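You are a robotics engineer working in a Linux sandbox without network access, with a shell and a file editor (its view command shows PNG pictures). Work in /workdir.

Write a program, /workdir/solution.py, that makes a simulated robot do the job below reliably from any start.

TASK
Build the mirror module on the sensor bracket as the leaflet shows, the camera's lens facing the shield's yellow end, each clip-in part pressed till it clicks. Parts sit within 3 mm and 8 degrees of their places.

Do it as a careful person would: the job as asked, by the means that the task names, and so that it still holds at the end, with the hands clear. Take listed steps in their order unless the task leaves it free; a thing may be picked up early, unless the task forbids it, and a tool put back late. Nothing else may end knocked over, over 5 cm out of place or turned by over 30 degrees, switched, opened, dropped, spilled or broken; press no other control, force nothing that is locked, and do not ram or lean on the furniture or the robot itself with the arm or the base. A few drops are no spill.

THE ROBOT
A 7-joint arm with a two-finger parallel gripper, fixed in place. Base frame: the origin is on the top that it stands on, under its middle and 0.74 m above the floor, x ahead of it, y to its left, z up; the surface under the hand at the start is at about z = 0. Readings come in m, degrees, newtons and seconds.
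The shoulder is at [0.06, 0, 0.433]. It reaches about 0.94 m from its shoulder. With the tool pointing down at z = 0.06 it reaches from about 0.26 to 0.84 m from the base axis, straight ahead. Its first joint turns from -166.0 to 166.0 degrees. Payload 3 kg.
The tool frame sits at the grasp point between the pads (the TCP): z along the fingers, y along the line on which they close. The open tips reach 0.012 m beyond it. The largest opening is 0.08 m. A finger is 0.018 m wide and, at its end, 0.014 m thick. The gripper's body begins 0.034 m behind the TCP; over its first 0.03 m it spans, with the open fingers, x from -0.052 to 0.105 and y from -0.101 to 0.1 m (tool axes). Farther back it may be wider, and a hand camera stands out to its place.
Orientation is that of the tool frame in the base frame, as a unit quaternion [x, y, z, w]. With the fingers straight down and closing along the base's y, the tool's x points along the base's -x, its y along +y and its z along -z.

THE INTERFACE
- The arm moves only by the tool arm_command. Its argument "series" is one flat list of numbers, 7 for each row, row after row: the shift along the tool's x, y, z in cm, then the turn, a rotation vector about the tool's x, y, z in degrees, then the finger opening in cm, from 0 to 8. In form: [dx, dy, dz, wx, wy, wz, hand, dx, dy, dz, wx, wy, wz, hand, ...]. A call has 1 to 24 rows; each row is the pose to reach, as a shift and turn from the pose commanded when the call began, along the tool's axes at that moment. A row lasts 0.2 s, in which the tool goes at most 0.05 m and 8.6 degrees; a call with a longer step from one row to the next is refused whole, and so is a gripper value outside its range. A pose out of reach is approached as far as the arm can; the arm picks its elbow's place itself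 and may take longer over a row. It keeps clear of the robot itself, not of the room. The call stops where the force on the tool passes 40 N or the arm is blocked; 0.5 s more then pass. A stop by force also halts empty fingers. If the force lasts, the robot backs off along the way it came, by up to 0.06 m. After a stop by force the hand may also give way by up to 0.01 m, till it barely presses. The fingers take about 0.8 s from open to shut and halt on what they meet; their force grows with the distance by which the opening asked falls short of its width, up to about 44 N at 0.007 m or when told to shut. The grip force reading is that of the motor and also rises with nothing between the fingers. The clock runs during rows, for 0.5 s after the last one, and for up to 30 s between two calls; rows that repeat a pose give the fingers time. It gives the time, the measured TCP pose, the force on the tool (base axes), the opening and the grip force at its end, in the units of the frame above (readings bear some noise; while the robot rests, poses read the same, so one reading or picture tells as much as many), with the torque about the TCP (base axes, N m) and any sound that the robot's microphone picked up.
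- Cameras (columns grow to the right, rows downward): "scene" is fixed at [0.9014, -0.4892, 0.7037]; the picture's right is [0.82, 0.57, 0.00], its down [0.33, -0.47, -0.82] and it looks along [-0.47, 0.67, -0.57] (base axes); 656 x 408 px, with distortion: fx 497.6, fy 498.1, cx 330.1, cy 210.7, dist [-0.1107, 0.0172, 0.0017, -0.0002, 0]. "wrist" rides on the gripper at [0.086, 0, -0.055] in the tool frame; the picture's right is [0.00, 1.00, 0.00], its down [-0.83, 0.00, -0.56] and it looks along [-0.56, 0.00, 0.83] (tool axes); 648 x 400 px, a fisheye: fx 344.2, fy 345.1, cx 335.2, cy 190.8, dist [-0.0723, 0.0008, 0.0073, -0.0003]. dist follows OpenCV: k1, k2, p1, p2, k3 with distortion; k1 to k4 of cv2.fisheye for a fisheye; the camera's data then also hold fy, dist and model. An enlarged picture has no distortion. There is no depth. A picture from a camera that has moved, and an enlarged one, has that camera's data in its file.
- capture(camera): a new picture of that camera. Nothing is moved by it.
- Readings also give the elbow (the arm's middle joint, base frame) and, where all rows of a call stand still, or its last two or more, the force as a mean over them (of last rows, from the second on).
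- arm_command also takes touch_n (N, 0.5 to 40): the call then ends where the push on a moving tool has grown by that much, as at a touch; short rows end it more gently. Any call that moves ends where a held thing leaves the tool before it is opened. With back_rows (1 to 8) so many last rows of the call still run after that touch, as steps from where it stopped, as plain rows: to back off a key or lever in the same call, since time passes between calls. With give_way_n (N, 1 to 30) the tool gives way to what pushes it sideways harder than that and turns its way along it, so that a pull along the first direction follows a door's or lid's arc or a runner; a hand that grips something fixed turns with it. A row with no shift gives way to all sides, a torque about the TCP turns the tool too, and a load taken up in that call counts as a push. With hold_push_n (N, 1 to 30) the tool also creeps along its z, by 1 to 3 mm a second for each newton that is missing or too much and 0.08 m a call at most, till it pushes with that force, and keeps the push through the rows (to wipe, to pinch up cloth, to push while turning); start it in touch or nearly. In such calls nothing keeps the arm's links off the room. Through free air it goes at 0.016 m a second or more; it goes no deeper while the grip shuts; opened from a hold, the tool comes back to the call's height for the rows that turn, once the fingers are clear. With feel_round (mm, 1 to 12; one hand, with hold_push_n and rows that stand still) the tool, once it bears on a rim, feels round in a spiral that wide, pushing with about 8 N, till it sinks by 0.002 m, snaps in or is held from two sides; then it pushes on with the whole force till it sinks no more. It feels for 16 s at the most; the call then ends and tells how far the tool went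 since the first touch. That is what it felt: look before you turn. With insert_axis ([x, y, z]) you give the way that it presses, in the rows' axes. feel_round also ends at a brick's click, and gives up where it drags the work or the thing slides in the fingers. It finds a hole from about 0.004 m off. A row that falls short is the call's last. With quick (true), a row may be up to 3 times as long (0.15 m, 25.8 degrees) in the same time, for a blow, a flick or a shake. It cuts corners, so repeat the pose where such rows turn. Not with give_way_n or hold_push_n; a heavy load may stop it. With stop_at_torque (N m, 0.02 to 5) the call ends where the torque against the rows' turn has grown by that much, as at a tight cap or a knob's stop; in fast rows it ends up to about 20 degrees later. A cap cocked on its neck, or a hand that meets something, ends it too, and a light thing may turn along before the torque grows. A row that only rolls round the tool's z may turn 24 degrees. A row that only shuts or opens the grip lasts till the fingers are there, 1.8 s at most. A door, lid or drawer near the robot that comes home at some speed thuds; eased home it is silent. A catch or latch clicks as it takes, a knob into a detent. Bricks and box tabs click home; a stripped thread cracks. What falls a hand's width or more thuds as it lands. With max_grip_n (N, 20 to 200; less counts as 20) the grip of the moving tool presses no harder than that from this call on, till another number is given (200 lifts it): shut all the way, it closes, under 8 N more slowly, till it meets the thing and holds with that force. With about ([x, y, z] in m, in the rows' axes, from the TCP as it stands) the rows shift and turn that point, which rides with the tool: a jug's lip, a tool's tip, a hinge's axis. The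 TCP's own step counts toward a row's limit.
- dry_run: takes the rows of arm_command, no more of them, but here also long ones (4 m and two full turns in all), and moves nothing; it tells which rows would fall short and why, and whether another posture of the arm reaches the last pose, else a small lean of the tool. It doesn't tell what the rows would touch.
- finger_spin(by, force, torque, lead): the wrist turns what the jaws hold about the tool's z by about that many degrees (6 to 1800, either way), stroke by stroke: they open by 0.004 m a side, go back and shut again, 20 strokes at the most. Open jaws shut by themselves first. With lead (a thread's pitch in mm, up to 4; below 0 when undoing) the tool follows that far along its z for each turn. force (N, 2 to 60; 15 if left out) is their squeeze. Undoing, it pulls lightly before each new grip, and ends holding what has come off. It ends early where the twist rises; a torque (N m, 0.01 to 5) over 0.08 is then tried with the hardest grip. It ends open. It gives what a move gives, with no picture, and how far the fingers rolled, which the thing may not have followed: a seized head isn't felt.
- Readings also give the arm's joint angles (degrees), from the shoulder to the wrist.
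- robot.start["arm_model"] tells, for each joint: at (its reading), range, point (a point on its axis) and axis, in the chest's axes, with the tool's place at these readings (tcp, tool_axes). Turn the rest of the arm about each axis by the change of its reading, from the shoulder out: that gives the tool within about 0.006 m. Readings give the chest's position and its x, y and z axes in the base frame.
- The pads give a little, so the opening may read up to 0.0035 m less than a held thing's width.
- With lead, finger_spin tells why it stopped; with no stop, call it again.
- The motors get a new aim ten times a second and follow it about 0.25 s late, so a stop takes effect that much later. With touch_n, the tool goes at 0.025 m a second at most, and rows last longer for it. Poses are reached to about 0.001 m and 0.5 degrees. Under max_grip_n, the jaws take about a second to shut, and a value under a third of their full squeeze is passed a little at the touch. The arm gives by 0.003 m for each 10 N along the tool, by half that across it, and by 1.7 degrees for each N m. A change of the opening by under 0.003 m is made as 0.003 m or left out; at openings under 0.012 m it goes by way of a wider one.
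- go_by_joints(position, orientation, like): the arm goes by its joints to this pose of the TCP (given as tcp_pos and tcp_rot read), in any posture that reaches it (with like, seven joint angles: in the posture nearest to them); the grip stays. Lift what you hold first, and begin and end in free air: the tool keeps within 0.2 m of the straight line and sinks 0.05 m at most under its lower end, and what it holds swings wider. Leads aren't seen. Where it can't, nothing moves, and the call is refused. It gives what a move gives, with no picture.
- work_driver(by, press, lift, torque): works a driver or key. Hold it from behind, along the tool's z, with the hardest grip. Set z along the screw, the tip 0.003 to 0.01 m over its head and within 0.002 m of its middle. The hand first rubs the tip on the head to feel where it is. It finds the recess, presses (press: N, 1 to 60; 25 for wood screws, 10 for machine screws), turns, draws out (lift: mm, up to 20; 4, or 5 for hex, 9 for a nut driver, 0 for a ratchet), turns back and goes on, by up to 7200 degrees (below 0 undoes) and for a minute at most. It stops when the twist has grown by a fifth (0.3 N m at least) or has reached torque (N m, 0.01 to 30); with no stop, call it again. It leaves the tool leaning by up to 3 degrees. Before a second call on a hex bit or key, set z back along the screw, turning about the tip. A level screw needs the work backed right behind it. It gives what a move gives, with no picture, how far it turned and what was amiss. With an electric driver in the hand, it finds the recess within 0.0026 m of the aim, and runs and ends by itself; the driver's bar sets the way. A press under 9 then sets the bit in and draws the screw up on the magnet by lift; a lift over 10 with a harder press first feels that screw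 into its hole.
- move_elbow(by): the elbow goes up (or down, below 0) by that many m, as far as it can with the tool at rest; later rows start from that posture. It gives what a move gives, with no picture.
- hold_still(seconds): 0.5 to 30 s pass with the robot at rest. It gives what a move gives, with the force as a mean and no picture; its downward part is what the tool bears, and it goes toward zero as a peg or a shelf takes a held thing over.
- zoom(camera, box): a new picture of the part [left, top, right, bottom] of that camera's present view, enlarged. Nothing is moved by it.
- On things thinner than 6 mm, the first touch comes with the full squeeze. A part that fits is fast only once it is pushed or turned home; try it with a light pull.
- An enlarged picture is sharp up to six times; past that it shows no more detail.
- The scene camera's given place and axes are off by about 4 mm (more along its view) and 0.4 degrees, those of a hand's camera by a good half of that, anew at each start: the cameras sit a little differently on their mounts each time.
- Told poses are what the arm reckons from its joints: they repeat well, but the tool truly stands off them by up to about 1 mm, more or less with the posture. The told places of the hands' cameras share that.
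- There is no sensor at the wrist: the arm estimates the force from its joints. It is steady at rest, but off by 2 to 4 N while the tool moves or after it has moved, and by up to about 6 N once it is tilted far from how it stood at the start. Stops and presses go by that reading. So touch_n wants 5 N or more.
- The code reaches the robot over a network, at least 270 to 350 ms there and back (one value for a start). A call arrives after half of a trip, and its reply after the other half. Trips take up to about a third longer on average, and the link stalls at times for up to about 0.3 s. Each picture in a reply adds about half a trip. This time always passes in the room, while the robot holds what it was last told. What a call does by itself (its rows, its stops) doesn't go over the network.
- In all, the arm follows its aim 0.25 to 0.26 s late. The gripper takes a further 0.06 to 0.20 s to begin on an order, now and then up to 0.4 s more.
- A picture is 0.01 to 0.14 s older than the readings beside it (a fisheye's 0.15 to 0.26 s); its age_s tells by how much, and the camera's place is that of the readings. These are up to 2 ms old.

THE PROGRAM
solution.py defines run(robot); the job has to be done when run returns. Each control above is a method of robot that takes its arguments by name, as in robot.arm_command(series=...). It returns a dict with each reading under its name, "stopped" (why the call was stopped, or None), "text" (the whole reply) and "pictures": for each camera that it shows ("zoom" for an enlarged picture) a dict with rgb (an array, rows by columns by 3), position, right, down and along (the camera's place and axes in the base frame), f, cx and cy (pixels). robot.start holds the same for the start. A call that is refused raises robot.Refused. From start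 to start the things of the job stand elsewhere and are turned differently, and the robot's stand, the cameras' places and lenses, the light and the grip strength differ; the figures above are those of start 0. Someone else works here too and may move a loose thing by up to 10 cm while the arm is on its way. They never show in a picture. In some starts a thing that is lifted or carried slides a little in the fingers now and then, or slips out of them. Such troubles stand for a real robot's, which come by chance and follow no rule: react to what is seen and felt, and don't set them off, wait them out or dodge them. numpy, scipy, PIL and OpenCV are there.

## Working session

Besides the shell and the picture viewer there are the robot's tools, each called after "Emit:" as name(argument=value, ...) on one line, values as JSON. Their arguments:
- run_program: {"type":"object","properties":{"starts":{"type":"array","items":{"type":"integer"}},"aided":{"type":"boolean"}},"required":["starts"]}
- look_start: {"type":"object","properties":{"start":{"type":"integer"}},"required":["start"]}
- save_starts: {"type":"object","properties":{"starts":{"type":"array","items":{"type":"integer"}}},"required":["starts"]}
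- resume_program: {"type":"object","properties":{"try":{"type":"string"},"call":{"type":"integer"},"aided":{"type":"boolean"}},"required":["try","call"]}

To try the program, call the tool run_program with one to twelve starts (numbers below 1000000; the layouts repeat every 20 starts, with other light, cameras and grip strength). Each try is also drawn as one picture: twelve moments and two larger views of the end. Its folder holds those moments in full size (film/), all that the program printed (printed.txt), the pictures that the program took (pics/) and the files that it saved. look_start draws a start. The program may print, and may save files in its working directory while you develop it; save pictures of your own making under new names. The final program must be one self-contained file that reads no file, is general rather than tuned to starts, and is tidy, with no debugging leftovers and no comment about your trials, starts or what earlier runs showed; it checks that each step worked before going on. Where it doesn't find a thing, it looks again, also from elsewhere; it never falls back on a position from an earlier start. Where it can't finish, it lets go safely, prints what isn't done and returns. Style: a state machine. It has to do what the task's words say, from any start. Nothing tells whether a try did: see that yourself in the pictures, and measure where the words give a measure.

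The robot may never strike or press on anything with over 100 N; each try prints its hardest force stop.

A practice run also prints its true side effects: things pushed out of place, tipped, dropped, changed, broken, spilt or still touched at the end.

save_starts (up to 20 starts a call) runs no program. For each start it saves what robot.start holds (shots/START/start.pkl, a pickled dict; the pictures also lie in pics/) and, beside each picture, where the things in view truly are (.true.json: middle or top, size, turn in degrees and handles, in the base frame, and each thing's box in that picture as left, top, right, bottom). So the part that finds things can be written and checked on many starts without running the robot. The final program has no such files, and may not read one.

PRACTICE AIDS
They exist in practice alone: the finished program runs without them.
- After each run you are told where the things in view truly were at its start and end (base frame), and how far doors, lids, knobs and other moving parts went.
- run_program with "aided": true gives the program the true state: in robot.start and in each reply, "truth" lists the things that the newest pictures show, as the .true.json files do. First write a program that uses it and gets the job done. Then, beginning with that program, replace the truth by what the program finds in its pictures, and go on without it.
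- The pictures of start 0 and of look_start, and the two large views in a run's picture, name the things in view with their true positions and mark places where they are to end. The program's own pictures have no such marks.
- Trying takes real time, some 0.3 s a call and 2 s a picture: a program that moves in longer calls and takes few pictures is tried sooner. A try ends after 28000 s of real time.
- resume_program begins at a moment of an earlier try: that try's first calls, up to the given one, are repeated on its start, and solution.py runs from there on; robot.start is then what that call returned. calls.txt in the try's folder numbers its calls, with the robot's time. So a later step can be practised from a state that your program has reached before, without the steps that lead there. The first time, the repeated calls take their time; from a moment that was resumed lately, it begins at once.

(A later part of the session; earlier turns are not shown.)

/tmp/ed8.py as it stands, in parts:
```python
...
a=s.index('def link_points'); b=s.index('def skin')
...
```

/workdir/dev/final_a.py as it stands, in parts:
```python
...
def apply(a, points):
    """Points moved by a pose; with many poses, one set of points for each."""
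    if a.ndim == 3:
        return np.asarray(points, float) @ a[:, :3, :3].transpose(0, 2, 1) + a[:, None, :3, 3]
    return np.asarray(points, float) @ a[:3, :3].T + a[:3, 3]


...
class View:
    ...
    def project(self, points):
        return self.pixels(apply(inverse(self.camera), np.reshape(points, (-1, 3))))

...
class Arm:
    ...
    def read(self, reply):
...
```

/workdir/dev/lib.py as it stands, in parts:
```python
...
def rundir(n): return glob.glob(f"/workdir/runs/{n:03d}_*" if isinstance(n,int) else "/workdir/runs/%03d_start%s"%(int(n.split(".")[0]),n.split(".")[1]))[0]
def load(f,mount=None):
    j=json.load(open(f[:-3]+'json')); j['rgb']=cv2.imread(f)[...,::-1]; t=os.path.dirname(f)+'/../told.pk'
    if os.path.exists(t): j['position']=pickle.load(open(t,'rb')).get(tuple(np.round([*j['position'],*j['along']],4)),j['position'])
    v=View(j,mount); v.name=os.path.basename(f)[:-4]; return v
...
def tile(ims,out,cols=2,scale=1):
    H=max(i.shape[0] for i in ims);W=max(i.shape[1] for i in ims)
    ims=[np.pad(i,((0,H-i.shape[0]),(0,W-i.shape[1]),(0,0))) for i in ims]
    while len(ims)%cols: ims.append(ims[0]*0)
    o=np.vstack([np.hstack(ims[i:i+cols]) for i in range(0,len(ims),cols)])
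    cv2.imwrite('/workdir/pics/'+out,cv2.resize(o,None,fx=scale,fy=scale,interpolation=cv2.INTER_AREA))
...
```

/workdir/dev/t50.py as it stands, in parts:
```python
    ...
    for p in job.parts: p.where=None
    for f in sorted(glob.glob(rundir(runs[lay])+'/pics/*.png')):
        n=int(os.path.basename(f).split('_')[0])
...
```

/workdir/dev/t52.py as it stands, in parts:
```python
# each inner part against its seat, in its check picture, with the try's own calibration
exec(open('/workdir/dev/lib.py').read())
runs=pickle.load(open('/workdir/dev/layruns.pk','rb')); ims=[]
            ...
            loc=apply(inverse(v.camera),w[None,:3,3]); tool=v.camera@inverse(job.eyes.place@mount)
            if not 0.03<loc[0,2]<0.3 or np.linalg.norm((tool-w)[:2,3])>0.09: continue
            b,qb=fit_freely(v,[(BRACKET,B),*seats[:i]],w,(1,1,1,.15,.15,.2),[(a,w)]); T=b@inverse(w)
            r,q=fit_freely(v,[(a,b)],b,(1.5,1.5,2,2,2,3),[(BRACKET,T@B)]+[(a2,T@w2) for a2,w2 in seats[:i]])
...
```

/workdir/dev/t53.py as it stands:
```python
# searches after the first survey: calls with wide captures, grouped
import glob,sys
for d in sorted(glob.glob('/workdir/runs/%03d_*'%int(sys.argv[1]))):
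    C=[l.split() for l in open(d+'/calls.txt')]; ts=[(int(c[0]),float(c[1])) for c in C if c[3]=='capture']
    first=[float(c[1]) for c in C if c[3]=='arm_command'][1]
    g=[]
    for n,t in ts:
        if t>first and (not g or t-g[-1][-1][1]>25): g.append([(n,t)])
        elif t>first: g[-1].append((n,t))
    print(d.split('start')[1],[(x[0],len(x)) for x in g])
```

View /workdir/pics/inner.png

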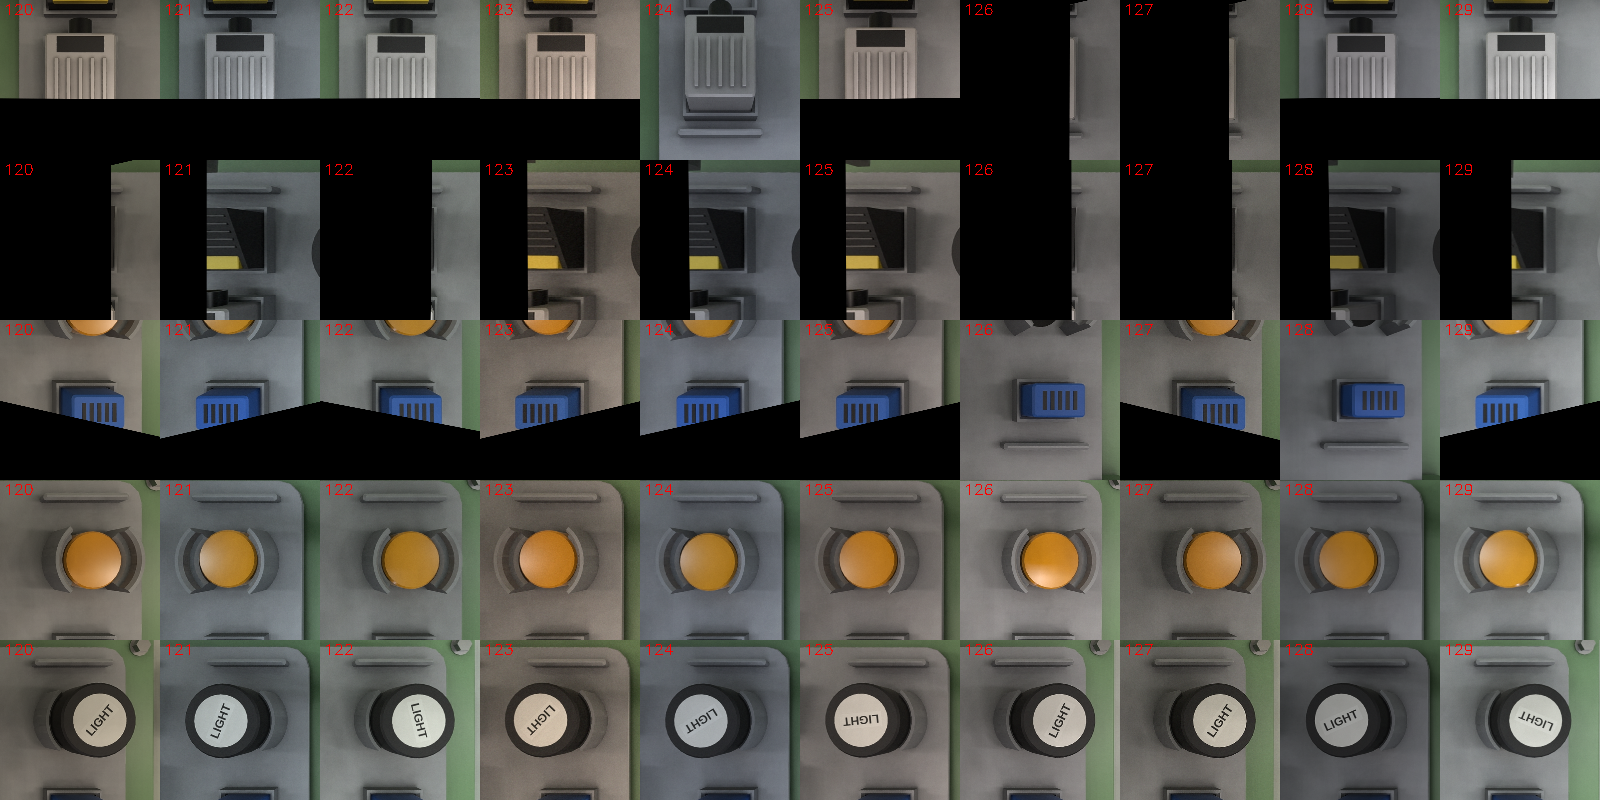

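```bash
cd /workdir && python3 - <<'E'
s=open('dev/t52.py').read()
s=s.replace("            b,qb=fit_freely","            uv=v.project(apply(w,a.hull)); H,W=v.rgb.shape[:2]\n            if uv.min()<0 or uv[:,0].max()>W or uv[:,1].max()>H or np.linalg.norm(uv.mean(0)-[W/2,H/2])>0.25*W: continue\n            b,qb=fit_freely").replace(">0.09: continue",">0.12: continue")
open('dev/t52.py','w').write(s)
E
OMP_NUM_THREADS=1 python3 dev/t52.py 41; ls pics | grep -i -E "leaf|lf" ; python3 - <<'E'
import json
j=json.load(open('/workdir/shots/0/pics/000_scene.true.json')) if __import__('os').path.exists('/workdir/shots/0/pics/000_scene.true.json') else None
print(json.dumps(j)[:3500] if j else __import__('glob').glob('/workdir/shots/0/**',recursive=True))
E
```

```text
120 0.72 0.75,0.82 0.4mm/0.2 | 0.82,0.59 0.2mm/0.3 | 0.75,0.94 0.6mm/0.2 | 0.84,0.84 0.4mm/0.3 | 0.82,0.89 0.6mm/0.5
121 0.77 0.72,0.76 0.5mm/0.2 | 0.82,0.59 0.5mm/0.3 | 0.76,0.95 0.1mm/0.4 | 0.84,0.81 1.1mm/0.2 | 0.77,0.88 0.5mm/0.4
122 0.75 0.72,0.82 0.3mm/0.4 | 0.82,0.58 0.2mm/0.7 | 0.72,0.87 0.2mm/0.4 | 0.83,0.69 0.5mm/0.2 | 0.83,0.87 0.6mm/0.5
123 0.75 0.70,0.84 0.4mm/0.2 | 0.82,0.59 0.4mm/0.6 | 0.68,0.84 0.2mm/0.5 | 0.84,0.80 0.7mm/0.1 | 0.78,0.86 0.6mm/0.3
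124 0.73 0.75,0.82 0.3mm/0.2 | 0.72,0.57 1.3mm/2.0 | 0.78,0.88 0.2mm/0.1 | 0.87,0.80 0.8mm/0.4 | 0.78,0.86 0.5mm/0.3
125 0.74 0.70,0.81 0.3mm/0.2 | 0.80,0.61 0.8mm/0.1 | 0.72,0.94 0.2mm/0.2 | 0.84,0.82 0.4mm/0.2 | 0.75,0.89 0.5mm/0.4
126 0.77 0.67,0.83 0.1mm/0.1 | 0.83,0.60 0.2mm/0.6 | 0.74,0.96 0.5mm/0.2 | 0.84,0.78 0.7mm/0.2 | 0.86,0.90 0.6mm/0.4
127 0.78 0.76,0.82 0.4mm/0.2 | 0.83,0.60 0.5mm/0.4 | 0.75,0.93 0.6mm/0.3 | 0.86,0.80 0.3mm/0.2 | 0.83,0.87 0.6mm/0.4
128 0.74 0.77,0.81 0.4mm/0.2 | 0.83,0.60 0.5mm/0.3 | 0.74,0.95 0.6mm/0.3 | 0.83,0.79 0.3mm/0.2 | 0.76,0.85 0.6mm/0.4
129 0.67 0.72,0.81 0.4mm/0.4 | 0.80,0.57 0.5mm/0.1 | 0.72,0.80 0.1mm/0.2 | 0.83,0.77 0.7mm/0.1 | 0.86,0.86 0.8mm/0.6
{"time_s": 0.0, "things": [{"name": "sensor lens", "centre": [0.592, -0.004, 0.006], "size": [0.032, 0.032, 0.012], "yaw": 158.0, "tilt": 0, "foot_top_z": [0.0, 0.012], "box": [334, 344, 352, 362]}, {"name": "glare shield", "centre": [0.208, 0.146, 0.011], "size": [0.036, 0.032, 0.022], "yaw": -179.0, "tilt": 0, "foot_top_z": [0.0, 0.022], "box": [231, 225, 253, 241]}, {"name": "lane camera", "centre": [0.329, 0.084, 0.011], "size": [0.036, 0.05, 0.022], "yaw": 33.0, "tilt": 0, "foot_top_z": [0.0, 0.022], "box": [252, 255, 272, 278]}, {"name": "light sensor", "centre": [0.623, 0.239, 0.008], "size": [0.04, 0.04, 0.016], "yaw": -10.0, "tilt": 0, "foot_top_z": [0.0, 0.016], "box": [412, 273, 433, 291]}, {"name": "humidity sensor", "centre": [0.65, 0.139, 0.009], "size": [0.028, 0.018, 0.017], "yaw": -119.0, "tilt": 0, "foot_top_z": [0.0, 0.017], "box": [402, 309, 420, 325]}, {"name": "sensor cover", "centre": [0.198, 0.287, 0.018], "size": [0.056, 0.13, 0.036], "yaw": -71.0, "tilt": 0, "foot_top_z": [0.0, 0.036], "box": [249, 186, 306, 217]}, {"name": "sensor cover", "centre": [0.024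, 0.38, 0.018], "size": [0.056, 0.13, 0.036], "yaw": 3.0, "tilt": 0, "foot_top_z": [0.0, 0.036], "box": [228, 149, 274, 184]}, {"name": "mirror stem", "centre": [0.542, 0.148, 0.012], "size": [0.034, 0.026, 0.061], "yaw": 114.0, "tilt": 93, "foot_top_z": [-0.002, 0.026], "box": [348, 276, 381, 299]}, {"name": "mirror head", "centre": [0.675, 0.349, 0.013], "size": [0.21, 0.056, 0.026], "yaw": -170.0, "tilt": 0, "foot_top_z": [0.0, 0.026], "box": [419, 238, 518, 284]}, {"name": "leaflet", "centre": [0.442, 0.594, 0.133], "size": [0.42, 0.193, 0.265], "yaw": -4.0, "tilt": 0, "foot_top_z": [0.0, 0.265], "box": [339, 67, 525, 230]}]}
```

View /workdir/pics/inner.png

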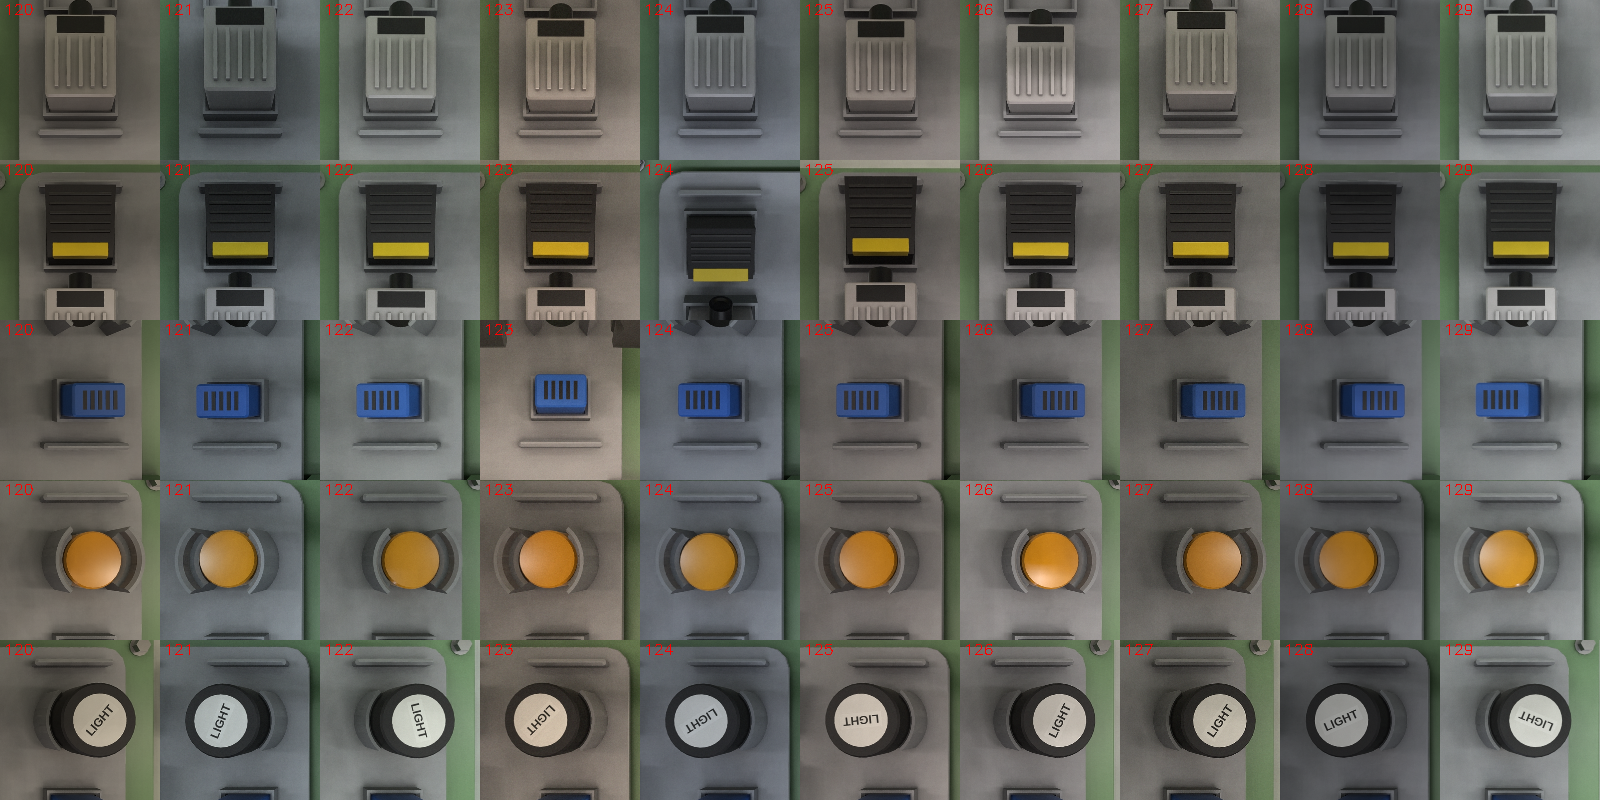

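```bash
cd /workdir && ls -t pics | tr '\n' ' ' | head -c 2500; echo; ls -d runs/00[2-6]*; for r in runs/002* runs/003*; do ls $r/pics | grep png | tr '\n' ' '; echo; done
```

```text
inner.png shade.png syn.png lay.png u93.png f93.png links.png m74.png a.png m.png v.png u1.png h1.png b.png c.png z2.png z1.png m18.png m12.png m6.png m0.png 
runs/002_start0
runs/003_start0
runs/004_start0
runs/005_start0
runs/006_start0
000_scene.png 000_wrist.png 001_zoom.png 002_zoom.png 003_zoom.png 004_zoom.png 005_zoom.png 006_zoom.png 007_zoom.png 008_zoom.png 009_zoom.png 010_zoom.png 011_zoom.png 
000_scene.png 000_wrist.png 
```

```bash
cd /workdir && python3 - <<'E'
exec(open('/workdir/dev/lib.py').read())
ims=[]
for r in (2,4,5,6):
    for f in sorted(glob.glob(rundir(r)+'/pics/*.png')):
        if 'zoom' in f or ('wrist' in f and not '000_' in f):
            im=cv2.resize(cv2.imread(f),(200,140)); cv2.putText(im,f'{r}/{os.path.basename(f)[:3]}',(2,12),0,0.45,(0,0,255),1); ims.append(im)
print(len(ims)); tile(ims[:64],'early.png',8)
E
```

```text
186
```

View /workdir/pics/early.png

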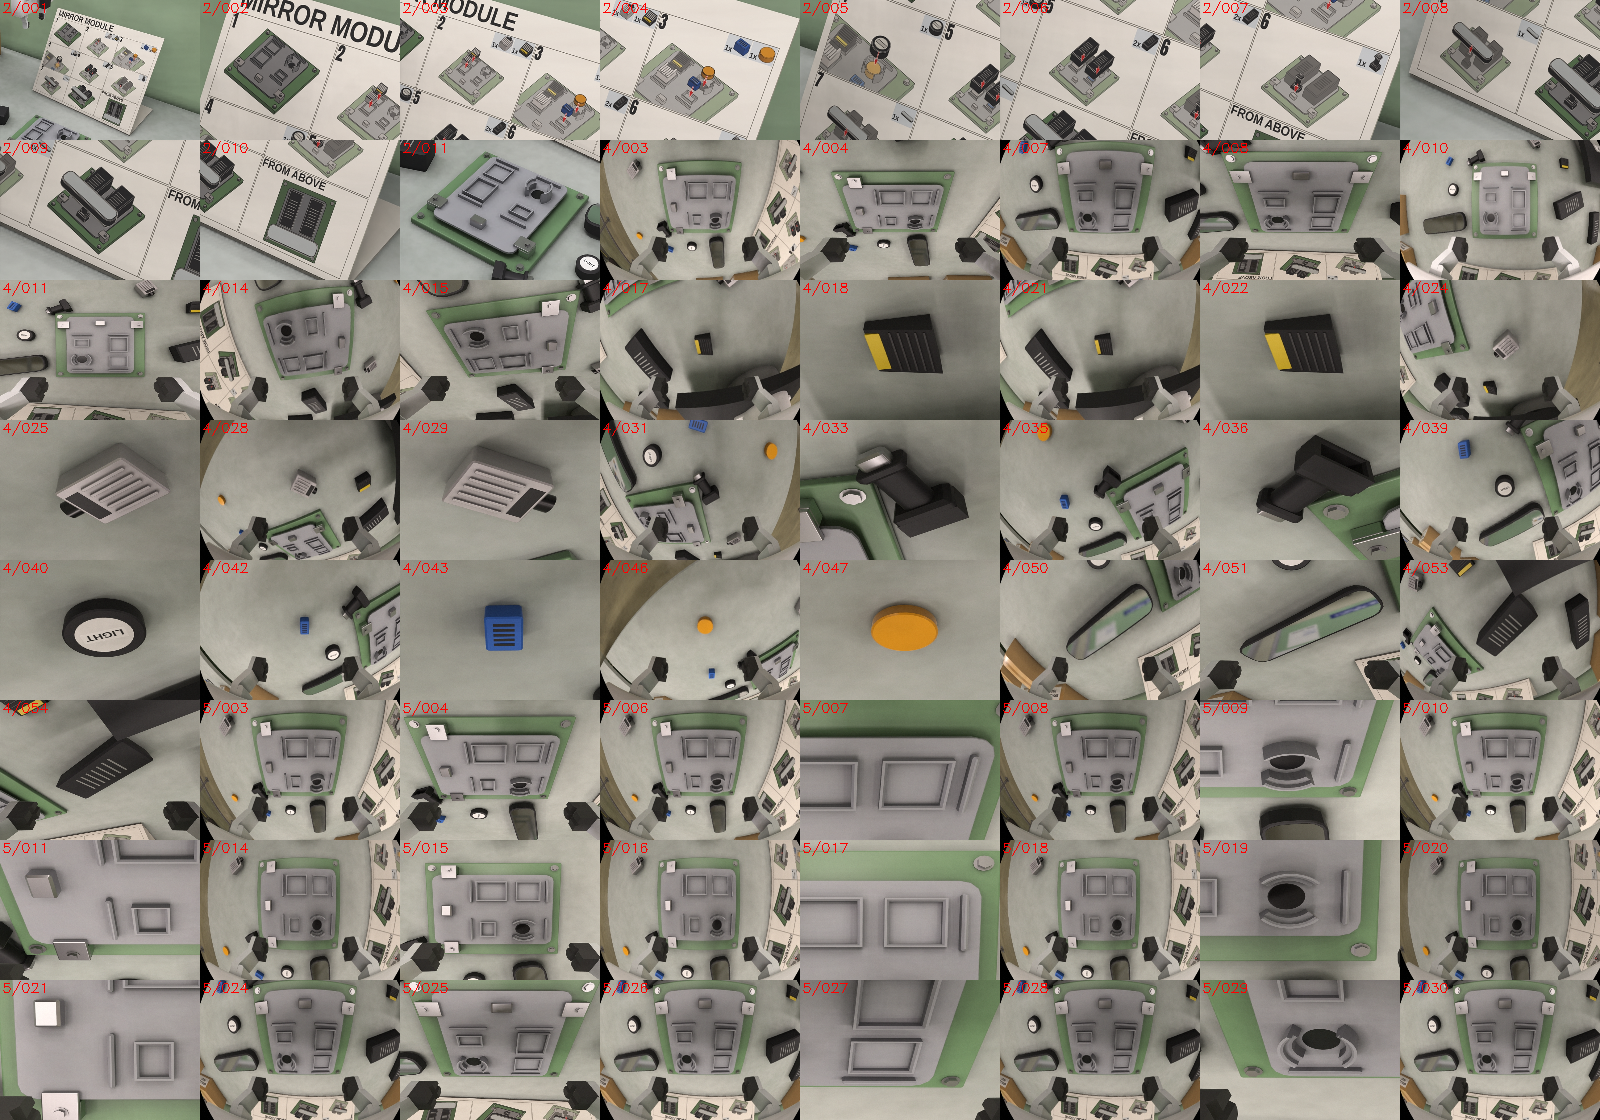

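```bash
cd /workdir && python3 - <<'E'
exec(open('/workdir/dev/lib.py').read())
a=cv2.imread('runs/002_start0/pics/005_zoom.png'); print(a.shape)
H,W=a.shape[:2]
c=a[int(H*.1):int(H*.7),int(W*.2):int(W*.75)]
cv2.imwrite('pics/step4.png',cv2.resize(c,None,fx=2.5,fy=2.5,interpolation=cv2.INTER_CUBIC))
E
```

```text
(412, 656, 3)
```

View /workdir/pics/step4.png

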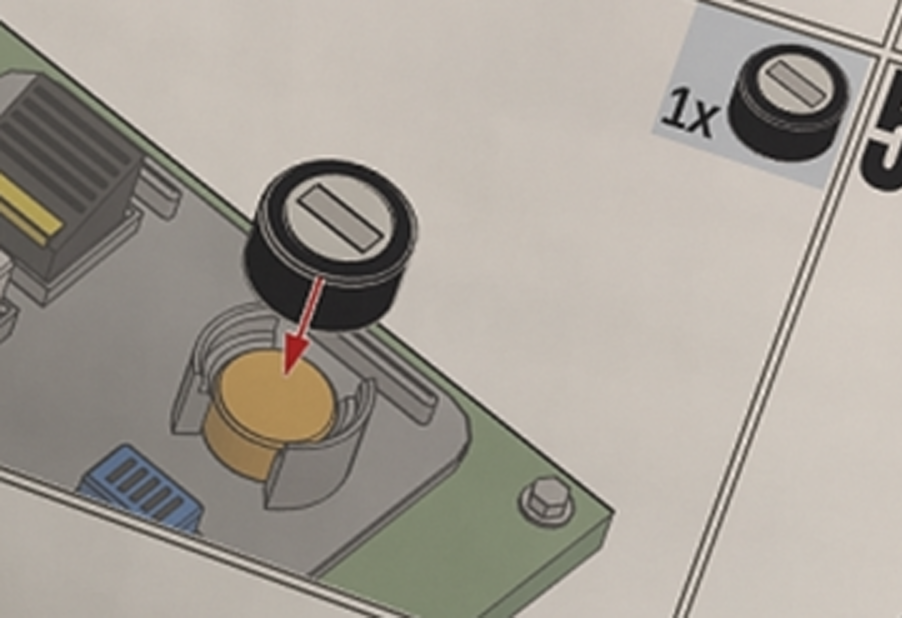

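Emit:
run_program(starts=[130,131,132,133,134,135,136,137,138,139], aided=false)

```text
start 130: the program ran to its end; ended at 673 s after 315 calls; force stops 0; side effects: none; picture: runs/042_start130/film.png
truly, at the start (base frame, m): sensor lens middle [0.287, 0.308, 0.006], turned -138.0 degrees; glare shield middle [0.266, 0.198, 0.011], turned 15.0 degrees; lane camera middle [0.381, 0.059, 0.011], turned 123.0 degrees; light sensor middle [0.526, 0.065, 0.008], turned -86.0 degrees; humidity sensor middle [0.634, 0.378, 0.009], turned -49.0 degrees; sensor cover middle [0.244, 0.076, 0.018], turned 33.0 degrees; sensor cover middle [0.028, 0.32, 0.018], turned 14.0 degrees; mirror stem middle [0.876, 0.171, 0.012], turned 175.0 degrees; mirror head middle [0.706, 0.171, 0.013], turned -53.0 degrees; primer swab carton middle [-0.14, 0.58, 0.055], turned 2.0 degrees
truly, at the end (base frame, m): sensor cover middle [0.397, 0.3, 0.04], turned 180.0 degrees; sensor cover middle [0.483, 0.3, 0.04], turned 0.0 degrees; mirror head middle [0.44, 0.203, 0.087], turned 180.0 degrees; leaflet middle [0.552, 0.584, 0.133], turned 12.0 degrees
The mirror module is built.

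start 131: the program ran to its end; ended at 837 s after 419 calls; force stops 0; side effects: none; picture: runs/042_start131/film.png
truly, at the start (base frame, m): sensor lens middle [0.605, 0.143, 0.006], turned 42.0 degrees; glare shield middle [0.297, 0.07, 0.011], turned 16.0 degrees; lane camera middle [0.367, 0.105, 0.011], turned 104.0 degrees; light sensor middle [0.442, 0.074, 0.008], turned 116.0 degrees; humidity sensor middle [0.691, -0.005, 0.009], turned -77.0 degrees; sensor cover middle [0.244, 0.26, 0.018], turned 149.0 degrees; sensor cover middle [0.066, 0.28, 0.018], turned -67.0 degrees; mirror stem middle [0.597, 0.245, 0.012], turned 18.0 degrees; mirror head middle [0.813, 0.357, 0.013], turned 72.0 degrees
truly, at the end (base frame, m): sensor cover middle [0.397, 0.3, 0.04], turned 180.0 degrees; sensor cover middle [0.483, 0.3, 0.04], turned 0.0 degrees; mirror stem middle [0.44, 0.203, 0.053], turned 0.0 degrees; mirror head middle [0.813, 0.357, 0.013], turned 72.0 degrees; cotton glove carton middle [1.02, 0.33, 0.038], turned 5.0 degrees
Not fitted: mirror head (too many tries to fetch the mirror head).

start 132: the program ran to its end; ended at 564 s after 282 calls; force stops 0; side effects: none; picture: runs/042_start132/film.png
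truly, at the start (base frame, m): sensor lens middle [0.102, -0.518, 0.006], turned 125.0 degrees; glare shield middle [0.294, -0.271, 0.011], turned 69.0 degrees; lane camera middle [0.189, -0.304, 0.011], turned -114.0 degrees; light sensor middle [0.037, -0.528, 0.008], turned -98.0 degrees; humidity sensor middle [0.086, -0.631, 0.009], turned -166.0 degrees; sensor cover middle [0.187, -0.181, 0.018], turned 28.0 degrees; sensor cover middle [0.066, -0.318, 0.018], turned -22.0 degrees; mirror stem middle [0.216, -0.718, 0.012], turned -116.0 degrees; mirror head middle [0.363, -0.606, 0.013], turned 3.0 degrees; leaflet middle [0.513, -0.335, 0.133], turned -86.0 degrees
truly, at the end (base frame, m): sensor cover middle [0.3, -0.397, 0.04], turned -90.0 degrees; sensor cover middle [0.3, -0.483, 0.04], turned 90.0 degrees; mirror stem middle [0.203, -0.44, 0.053], turned 90.0 degrees; mirror head middle [0.203, -0.44, 0.088], turned -90.0 degrees; leaflet middle [0.513, -0.335, 0.133], turned -86.0 degrees
The mirror module is built.

start 133: the program ran to its end; ended at 703 s after 346 calls; force stops 0; side effects: none; picture: runs/042_start133/film.png
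truly, at the start (base frame, m): sensor lens middle [0.296, -0.019, 0.006], turned 170.0 degrees; glare shield middle [0.548, 0.359, 0.011], turned -113.0 degrees; lane camera middle [0.607, 0.275, 0.011], turned 115.0 degrees; light sensor middle [0.167, 0.1, 0.008], turned -151.0 degrees; humidity sensor middle [0.42, 0.012, 0.009], turned 78.0 degrees; sensor cover middle [0.693, 0.315, 0.018], turned -140.0 degrees; sensor cover middle [0.785, 0.397, 0.018], turned -10.0 degrees; mirror stem middle [0.324, 0.076, 0.012], turned 47.0 degrees; mirror head middle [0.364, -0.159, 0.013], turned 170.0 degrees
truly, at the end (base frame, m): sensor cover middle [0.568, 0.143, 0.04], turned 45.0 degrees; sensor cover middle [0.507, 0.083, 0.04], turned -135.0 degrees; mirror stem middle [0.469, 0.182, 0.053], turned -135.0 degrees; mirror head middle [0.469, 0.182, 0.087], turned -135.0 degrees; leaflet middle [0.762, 0.007, 0.133], turned -124.0 degrees
The mirror module is built.

start 134: the program ran to its end; ended at 614 s after 307 calls; force stops 0; side effects: none; picture: runs/042_start134/film.png
truly, at the start (base frame, m): sensor lens middle [0.146, -0.471, 0.006], turned 10.0 degrees; glare shield middle [0.336, -0.26, 0.011], turned -146.0 degrees; lane camera middle [0.045, -0.304, 0.011], turned -13.0 degrees; light sensor middle [0.081, -0.475, 0.008], turned -136.0 degrees; humidity sensor middle [0.137, -0.596, 0.009], turned -93.0 degrees; sensor cover middle [0.215, -0.235, 0.018], turned -105.0 degrees; sensor cover middle [0.385, -0.041, 0.018], turned 150.0 degrees; mirror stem middle [0.362, -0.609, 0.012], turned 178.0 degrees; mirror head middle [0.32, -0.769, 0.013], turned -99.0 degrees; lens tissue carton middle [0.33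, 0.14, 0.033], turned -94.0 degrees; primer swab carton middle [0.58, 0.14, 0.055], turned -88.0 degrees
truly, at the end (base frame, m): sensor cover middle [0.3, -0.397, 0.04], turned -90.0 degrees; sensor cover middle [0.3, -0.483, 0.04], turned 90.0 degrees; mirror head middle [0.203, -0.44, 0.087], turned 90.0 degrees; leaflet middle [0.542, -0.558, 0.133], turned -84.0 degrees
The mirror module is built.

start 135: the program ran to its end; ended at 712 s after 325 calls; force stops 0; side effects: none; picture: runs/042_start135/film.png
truly, at the start (base frame, m): glare shield middle [0.645, -0.342, 0.011], turned -11.0 degrees; lane camera middle [0.612, -0.158, 0.011], turned -166.0 degrees; light sensor middle [0.282, -0.069, 0.008], turned -87.0 degrees; humidity sensor middle [0.295, -0.009, 0.009], turned 107.0 degrees; sensor cover middle [0.699, -0.211, 0.018], turned -4.0 degrees; sensor cover middle [0.838, -0.279, 0.018], turned 170.0 degrees; mirror stem middle [-0.042, -0.168, 0.012], turned 77.0 degrees; mirror head middle [0.21, -0.295, 0.013], turned -38.0 degrees
truly, at the end (base frame, m): sensor cover middle [0.503, -0.3, 0.04], turned 0.0 degrees; sensor cover middle [0.417, -0.3, 0.04], turned 0.0 degrees; mirror stem middle [0.46, -0.203, 0.053], turned 0.0 degrees; mirror head middle [0.46, -0.203, 0.087], turned 0.0 degrees; leaflet middle [0.436, -0.523, 0.133], turned -180.0 degrees
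The mirror module is built.

start 136: the program ran to its end; ended at 701 s after 341 calls; force stops 0; side effects: none; picture: runs/042_start136/film.png
truly, at the start (base frame, m): sensor lens middle [0.078, -0.428, 0.006], turned -49.0 degrees; glare shield middle [0.371, 0.227, 0.011], turned 62.0 degrees; lane camera middle [0.259, 0.132, 0.011], turned 69.0 degrees; light sensor middle [0.061, -0.336, 0.008], turned -164.0 degrees; humidity sensor middle [0.391, -0.2, 0.009], turned 97.0 degrees; sensor cover middle [0.19, 0.219, 0.018], turned -89.0 degrees; sensor cover middle [0.256, 0.341, 0.018], turned -33.0 degrees; mirror stem middle [0.338, -0.299, 0.012], turned -32.0 degrees; mirror head middle [0.393, -0.423, 0.013], turned 8.0 degrees; cotton glove carton middle [0.33, -0.62, 0.038], turned -85.0 degrees; bracket pad carton middle [0.58, -0.62, 0.045], turned -93.0 degrees
truly, at the end (base frame, m): sensor cover middle [0.3, -0.083, 0.04], turned -90.0 degrees; sensor cover middle [0.3, 0.003, 0.04], turned -90.0 degrees; mirror stem middle [0.203, -0.04, 0.053], turned -90.0 degrees; mirror head middle [0.203, -0.04, 0.087], turned 90.0 degrees; leaflet middle [0.545, 0.024, 0.133], turned -98.0 degrees
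The mirror module is built.

start 137: the program ran to its end; ended at 742 s after 339 calls; force stops 0; side effects: none; picture: runs/042_start137/film.png
truly, at the start (base frame, m): sensor lens middle [0.504, 0.024, 0.006], turned 7.0 degrees; glare shield middle [0.396, 0.229, 0.011], turned -83.0 degrees; lane camera middle [0.65, 0.447, 0.011], turned -126.0 degrees; light sensor middle [0.339, 0.142, 0.008], turned -127.0 degrees; humidity sensor middle [0.424, 0.14, 0.009], turned -134.0 degrees; sensor cover middle [0.474, 0.377, 0.018], turned 32.0 degrees; sensor cover middle [0.758, 0.485, 0.018], turned -150.0 degrees; mirror stem middle [0.208, 0.107, 0.012], turned -76.0 degrees; mirror head middle [0.34, -0.083, 0.013], turned -125.0 degrees; bracket pad carton middle [0.396, -0.424, 0.045], turned -138.0 degrees; cotton glove carton middle [0.219, -0.248, 0.038], turned -130.0 degrees; leaflet middle [0.889, 0.096, 0.133], turned -148.0 degrees
truly, at the end (base frame, m): sensor cover middle [0.639, 0.214, 0.04], turned -135.0 degrees; sensor cover middle [0.578, 0.153, 0.04], turned 45.0 degrees; mirror stem middle [0.54, 0.252, 0.053], turned 45.0 degrees; mirror head middle [0.54, 0.252, 0.087], turned -135.0 degrees; leaflet middle [0.889, 0.096, 0.133], turned -148.0 degrees
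The mirror module is built.

start 138: the program ran to its end; ended at 785 s after 377 calls; force stops 0; side effects: none; picture: runs/042_start138/film.png
truly, at the start (base frame, m): sensor lens middle [0.418, -0.323, 0.006], turned 100.0 degrees; glare shield middle [0.282, -0.078, 0.011], turned 103.0 degrees; lane camera middle [0.236, 0.202, 0.011], turned -89.0 degrees; light sensor middle [0.651, -0.236, 0.008], turned -140.0 degrees; humidity sensor middle [0.708, -0.415, 0.009], turned 60.0 degrees; sensor cover middle [0.318, -0.243, 0.018], turned -125.0 degrees; sensor cover middle [0.266, 0.062, 0.018], turned -163.0 degrees; mirror stem middle [0.718, -0.18, 0.012], turned 24.0 degrees; mirror head middle [0.819, -0.34, 0.013], turned 96.0 degrees; leaflet middle [0.638, 0.123, 0.133], turned -50.0 degrees
truly, at the end (base frame, m): sensor cover middle [0.554, -0.129, 0.04], turned -45.0 degrees; sensor cover middle [0.493, -0.069, 0.04], turned 135.0 degrees; mirror stem middle [0.455, -0.168, 0.053], turned 135.0 degrees; mirror head middle [0.455, -0.168, 0.088], turned 135.0 degrees; leaflet middle [0.638, 0.123, 0.133], turned -50.0 degrees
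The mirror module is built.

start 139: the program ran to its end; ended at 552 s after 279 calls; force stops 0; side effects: none; picture: runs/042_start139/film.png
truly, at the start (base frame, m): sensor lens middle [0.625, 0.297, 0.006], turned -127.0 degrees; glare shield middle [0.382, 0.115, 0.011], turned -54.0 degrees; lane camera middle [0.482, 0.091, 0.011], turned -74.0 degrees; light sensor middle [0.873, 0.129, 0.008], turned 42.0 degrees; humidity sensor middle [0.631, 0.362, 0.009], turned -108.0 degrees; sensor cover middle [0.232, 0.171, 0.018], turned -38.0 degrees; sensor cover middle [0.136, 0.327, 0.018], turned -108.0 degrees; mirror stem middle [0.706, 0.142, 0.012], turned -144.0 degrees; mirror head middle [0.779, 0.253, 0.013], turned 12.0 degrees; leaflet middle [0.368, 0.564, 0.133], turned 14.0 degrees
truly, at the end (base frame, m): sensor cover middle [0.397, 0.3, 0.04], turned 0.0 degrees; sensor cover middle [0.483, 0.3, 0.04], turned 180.0 degrees; mirror stem middle [0.44, 0.203, 0.053], turned 0.0 degrees; mirror head middle [0.44, 0.203, 0.087], turned 0.0 degrees; leaflet middle [0.368, 0.564, 0.133], turned 14.0 degrees
The mirror module is built.
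```

View /workdir/runs/042_start131/film.png

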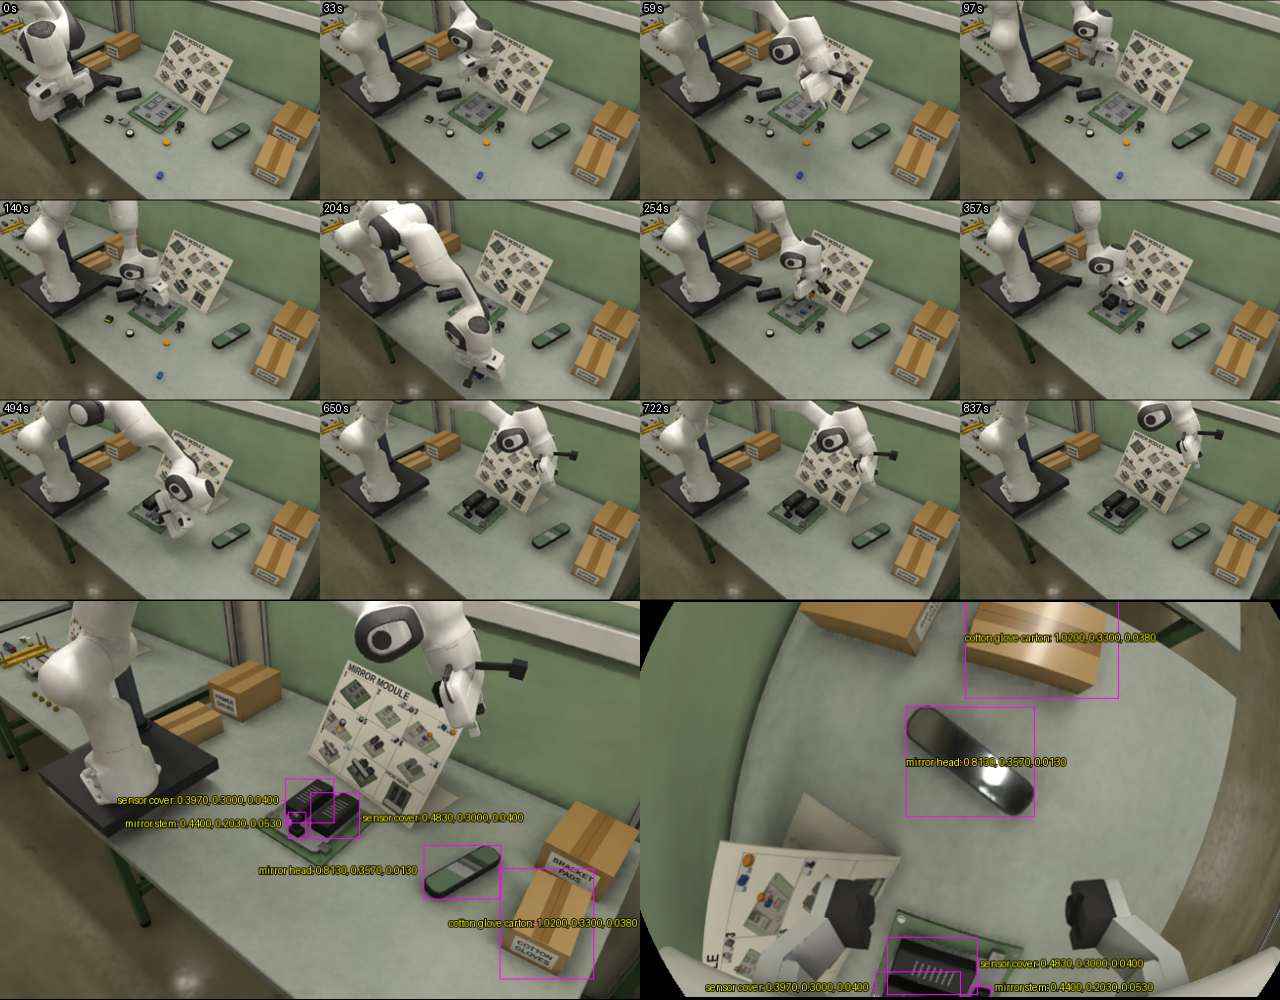

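```bash
cd /workdir; awk 'NR>290{printf "%s:%s:%s ", $1, int($2), substr($4,1,4)}' runs/042_start131/calls.txt; echo; python3 dev/t53.py 42; wc -l src/*.py; cat dev/log.py; cat dev/resume.sh
```

```text
291:581:capt 292:582:zoom 293:588:go_b 294:589:hold 295:590:zoom 296:594:go_b 297:595:hold 298:595:capt 299:596:zoom 300:602:go_b 301:603:hold 302:603:zoom 303:608:go_b 304:609:hold 305:609:capt 306:610:zoom 307:616:go_b 308:617:hold 309:617:zoom 310:622:go_b 311:623:hold 312:623:capt 313:624:zoom 314:630:go_b 315:631:hold 316:631:zoom 317:636:go_b 318:637:hold 319:637:capt 320:638:zoom 321:644:go_b 322:645:hold 323:645:zoom 324:649:go_b 325:651:hold 326:651:capt 327:652:zoom 328:658:go_b 329:659:hold 330:659:zoom 331:663:go_b 332:665:hold 333:665:capt 334:666:zoom 335:672:go_b 336:673:hold 337:673:zoom 338:677:go_b 339:679:hold 340:679:capt 341:680:zoom 342:686:go_b 343:687:hold 344:687:zoom 345:691:go_b 346:693:hold 347:693:capt 348:694:zoom 349:700:go_b 350:701:hold 351:701:zoom 352:705:go_b 353:707:hold 354:707:capt 355:708:zoom 356:714:go_b 357:715:hold 358:715:zoom 359:719:go_b 360:721:hold 361:721:capt 362:722:zoom 363:728:go_b 364:729:hold 365:729:zoom 366:733:go_b 367:735:hold 368:735:capt 369:736:zoom 370:742:go_b 371:743:hold 372:743:zoom 373:747:go_b 374:749:hold 375:749:capt 376:750:zoom 377:756:go_b 378:757:hold 379:757:zoom 380:761:go_b 381:763:hold 382:763:capt 383:764:zoom 384:770:go_b 385:771:hold 386:771:zoom 387:775:go_b 388:777:hold 389:777:capt 390:778:zoom 391:784:go_b 392:785:hold 393:785:zoom 394:789:go_b 395:791:hold 396:791:capt 397:792:zoom 398:797:go_b 399:799:hold 400:799:zoom 401:803:go_b 402:805:hold 403:805:capt 404:806:zoom 405:811:go_b 406:813:hold 407:813:zoom 408:817:go_b 409:818:hold 410:819:capt 411:820:zoom 412:825:go_b 413:827:hold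 414:827:zoom 415:831:go_b 416:832:hold 417:833:capt 418:833:zoom 419:837:arm_ 
130 []
131 [((236, 468.7), 1), ((284, 567.8), 20)]
132 []
133 [((215, 429.8), 1)]
134 [((82, 157.5), 1)]
135 [((228, 490.3), 4)]
136 []
137 [((160, 332.1), 1), ((259, 571.7), 1)]
138 [((180, 369.5), 1), ((247, 508.6), 1)]
139 []
   160 src/10_geom.py
   148 src/20_shape.py
    79 src/25_models.py
   170 src/27_parts.py
   109 src/30_fit.py
   106 src/40_find.py
   275 src/45_bench.py
   187 src/47_hunt.py
    69 src/50_arm.py
    96 src/55_room.py
   252 src/60_plan.py
   101 src/62_route.py
   102 src/70_robot.py
   603 src/80_job.py
  2457 total


import traceback as _tb, pickle as _pk, os as _os
_log = open("log.txt", "w")
_read = Arm.read
def _read2(self, reply):
    self.t = reply["t"]
    for l in reply["text"].splitlines():
        if l.startswith(("out of", "stopped")) and "changed by as much" not in l or l.startswith("heard") and (LOUD or l.count("snap") != l.count(",") + 1):
            _log.write(f"      [{self.t:.0f}] {l[:170]}\n")
    before = getattr(self, "tool", None)
    out = _read(self, reply)
    if before is not None and _last[0] == "hold_still" and gap(before, self.tool)[0] > 0.0015: _log.write(f"      [{self.t:.0f}] settled {_last[0]} {gap(before, self.tool)[0] * 1000:.1f}\n")
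    return out
_last = [None]; LOUD = False
Arm.read = _read2
def _say(self, text):
    _log.write(f"{self.arm.t:4.0f} {text}\n"); _log.flush()
Job.say = _say
np.set_printoptions(precision=2, suppress=True, linewidth=170)
class _Robot:
    def __init__(s, r): s.watch, s.seen = None, 0; s.r, s.n, s.start, s.Refused = r, 0, r.start, r.Refused
    def __getattr__(s, k):
        f = getattr(s.r, k)
        def g(**a):
            s.n += 1; _last[0] = k
            r = f(**a)
            for t in (r.get("truth") or []) if s.watch and r.get("pictures") else ():
                if t["name"] == s.watch: _log.write(f"      TRUE {t['name']} {t['centre']} yaw {t['yaw']} tilt {t['tilt']} z {t['foot_top_z']}\n"); s.seen += 1
            if s.seen: s.watch, s.seen = None, 0
            return r
        return g
_snaps = []
def _snap(job, tag, **more):
    b = job.room.bench
    _snaps.append(dict(tag=tag, call=job.robot.n, t=job.arm.t, step=job.step, bracket=job.room.bracket, leaflet=job.room.leaflet, floor=job.room.floor,
        parts=[(p.where, p.seated) for p in job.parts], fallen=[p.fallen for p in job.parts], mount=job.eyes.mount, place=job.eyes.place, joints=job.arm.joints, opening=job.arm.opening,
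        bench=b and (np.packbits(b.table), np.packbits(b.card), b.to_carton.astype(np.float16)), in_hand=job.in_hand, refused=list(job.planner.refused),
        cartons=[(c.high-c.low,w) for c,w in job.room.cartons], part=job.part and job.parts.index(job.part), **more))
    _pk.dump(dict(start={k: v for k, v in job.robot.start.items() if k not in ("pictures", "truth")}, lens={k: v for k, v in job.robot.start["pictures"]["wrist"].items() if k != "rgb"}, snaps=_snaps), open("snaps.pk", "wb"))
_choose, _travel = Job.choose, Job.travel
def _choose2(self):
    _snap(self, "choose"); self.say(f"-- snap {len(_snaps) - 1} call {self.robot.n}")
    return _choose(self)
def _travel2(self, goal):
    ok = _travel(self, goal)
    if not ok: _snap(self, "travel", goal=goal); self.say(f"   NO ROUTE snap {len(_snaps) - 1}")
    return ok
Job.choose, Job.travel = _choose2, _travel2
_lost = Job.lost
def _lost2(self):
    _snap(self, "lost")
    self.say(f"  in B frame {apply(inverse(self.room.bracket), self.arm.tool[:3, 3])} from {gap(self.arm.tool, self.move.pick.tool)[0] if self.move.pick else -1:.3f} to {gap(self.arm.tool, self.move.put.tool)[0]:.3f} call {self.robot.n}")
    return _lost(self)
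Job.lost = _lost2
_examine = Job.examine
def _examine2(self, part, middle, radius):
    self.robot.watch, self.robot.seen = part.kind.name, 0; _snap(self, "examine", middle=middle, radius=radius, which=self.parts.index(part)); self.say(f"  -- examine snap {len(_snaps) - 1} call {self.robot.n}")
    return _examine(self, part, middle, radius)
Job.examine = _examine2
_on_hand, _told = Eyes.on_hand, {}
def _on_hand2(self, picture):
    v = _on_hand(self, picture); _told[tuple(np.round([*picture["position"], *picture["along"]], 4))] = v.told[:3, 3]; _pk.dump(_told, open("told.pk", "wb"))
    return v
Eyes.on_hand = _on_hand2
def _restore(job, s):
    job.step, job.room.bracket, job.room.leaflet, job.room.floor = s["step"], s["bracket"], s["leaflet"], s["floor"]
    for p, (w, seated) in zip(job.parts, s["parts"]): p.where, p.seated = w, seated
    job.eyes.mount, job.eyes.place, job.arm.opening, job.in_hand = s["mount"], s["place"], s["opening"], s["in_hand"]
    for p, f in zip(job.parts, s.get("fallen", ())): p.fallen, p.share = f, 1
    job.planner.refused = list(s["refused"]); job.part = None if s["part"] is None else job.parts[s["part"]]
    if s["bench"]:
        b = job.room.bench = Bench(s["bracket"])
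        b.table, b.card = (np.unpackbits(a)[:b.table.size].reshape(b.table.shape) > 0 for a in s["bench"][:2]); job.room.cartons = [(Shape([block(*d[:2]/MM, 0, d[2]/MM)], step=10), w) for d, w in s.get('cartons', ())]; b.outline_cartons(job.room.shapes())
RESUME = None
def run(robot):
    robot = _Robot(robot)
    if RESUME:
        d = RESUME_DATA; robot.start = {**d["start"], **robot.start, "pictures": {"wrist": {**d["lens"], "rgb": np.zeros((400, 648, 3), np.uint8)}}}
    job = Job(robot)
    if RESUME:
        _restore(job, d["snap"]); robot.n = d["snap"]["call"]; job.find_bracket = job.choose
    try:
        job.run()
    except Exception:
        _log.write(_tb.format_exc()); print(_tb.format_exc().splitlines()[-1])
    print("step", job.step)
    _log.flush()
#!/bin/bash
# resume.sh RUN SNAP [extra.py]: builds solution.py that starts from a snapshot; prints the call to resume from
cd /workdir; python3 - $1 $2 > /tmp/res.py <<'P'
import sys,glob,pickle,base64,zlib
a=sys.argv[1].split('.'); d=pickle.load(open(glob.glob(f'/workdir/runs/{int(a[0]):03d}_'+('start'+a[1] if a[1:] else '*'))[0]+'/snaps.pk','rb')); d['snap']=d.pop('snaps')[int(sys.argv[2])]
print('import zlib,base64\nRESUME=True\nRESUME_DATA=_pk.loads(zlib.decompress(base64.b64decode(%r)))'%base64.b64encode(zlib.compress(pickle.dumps(d))))
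print('call',d['snap']['call'],'t',d['snap']['t'],file=sys.stderr)
P
cat src/*.py dev/log.py /tmp/res.py $3 > solution.py
```

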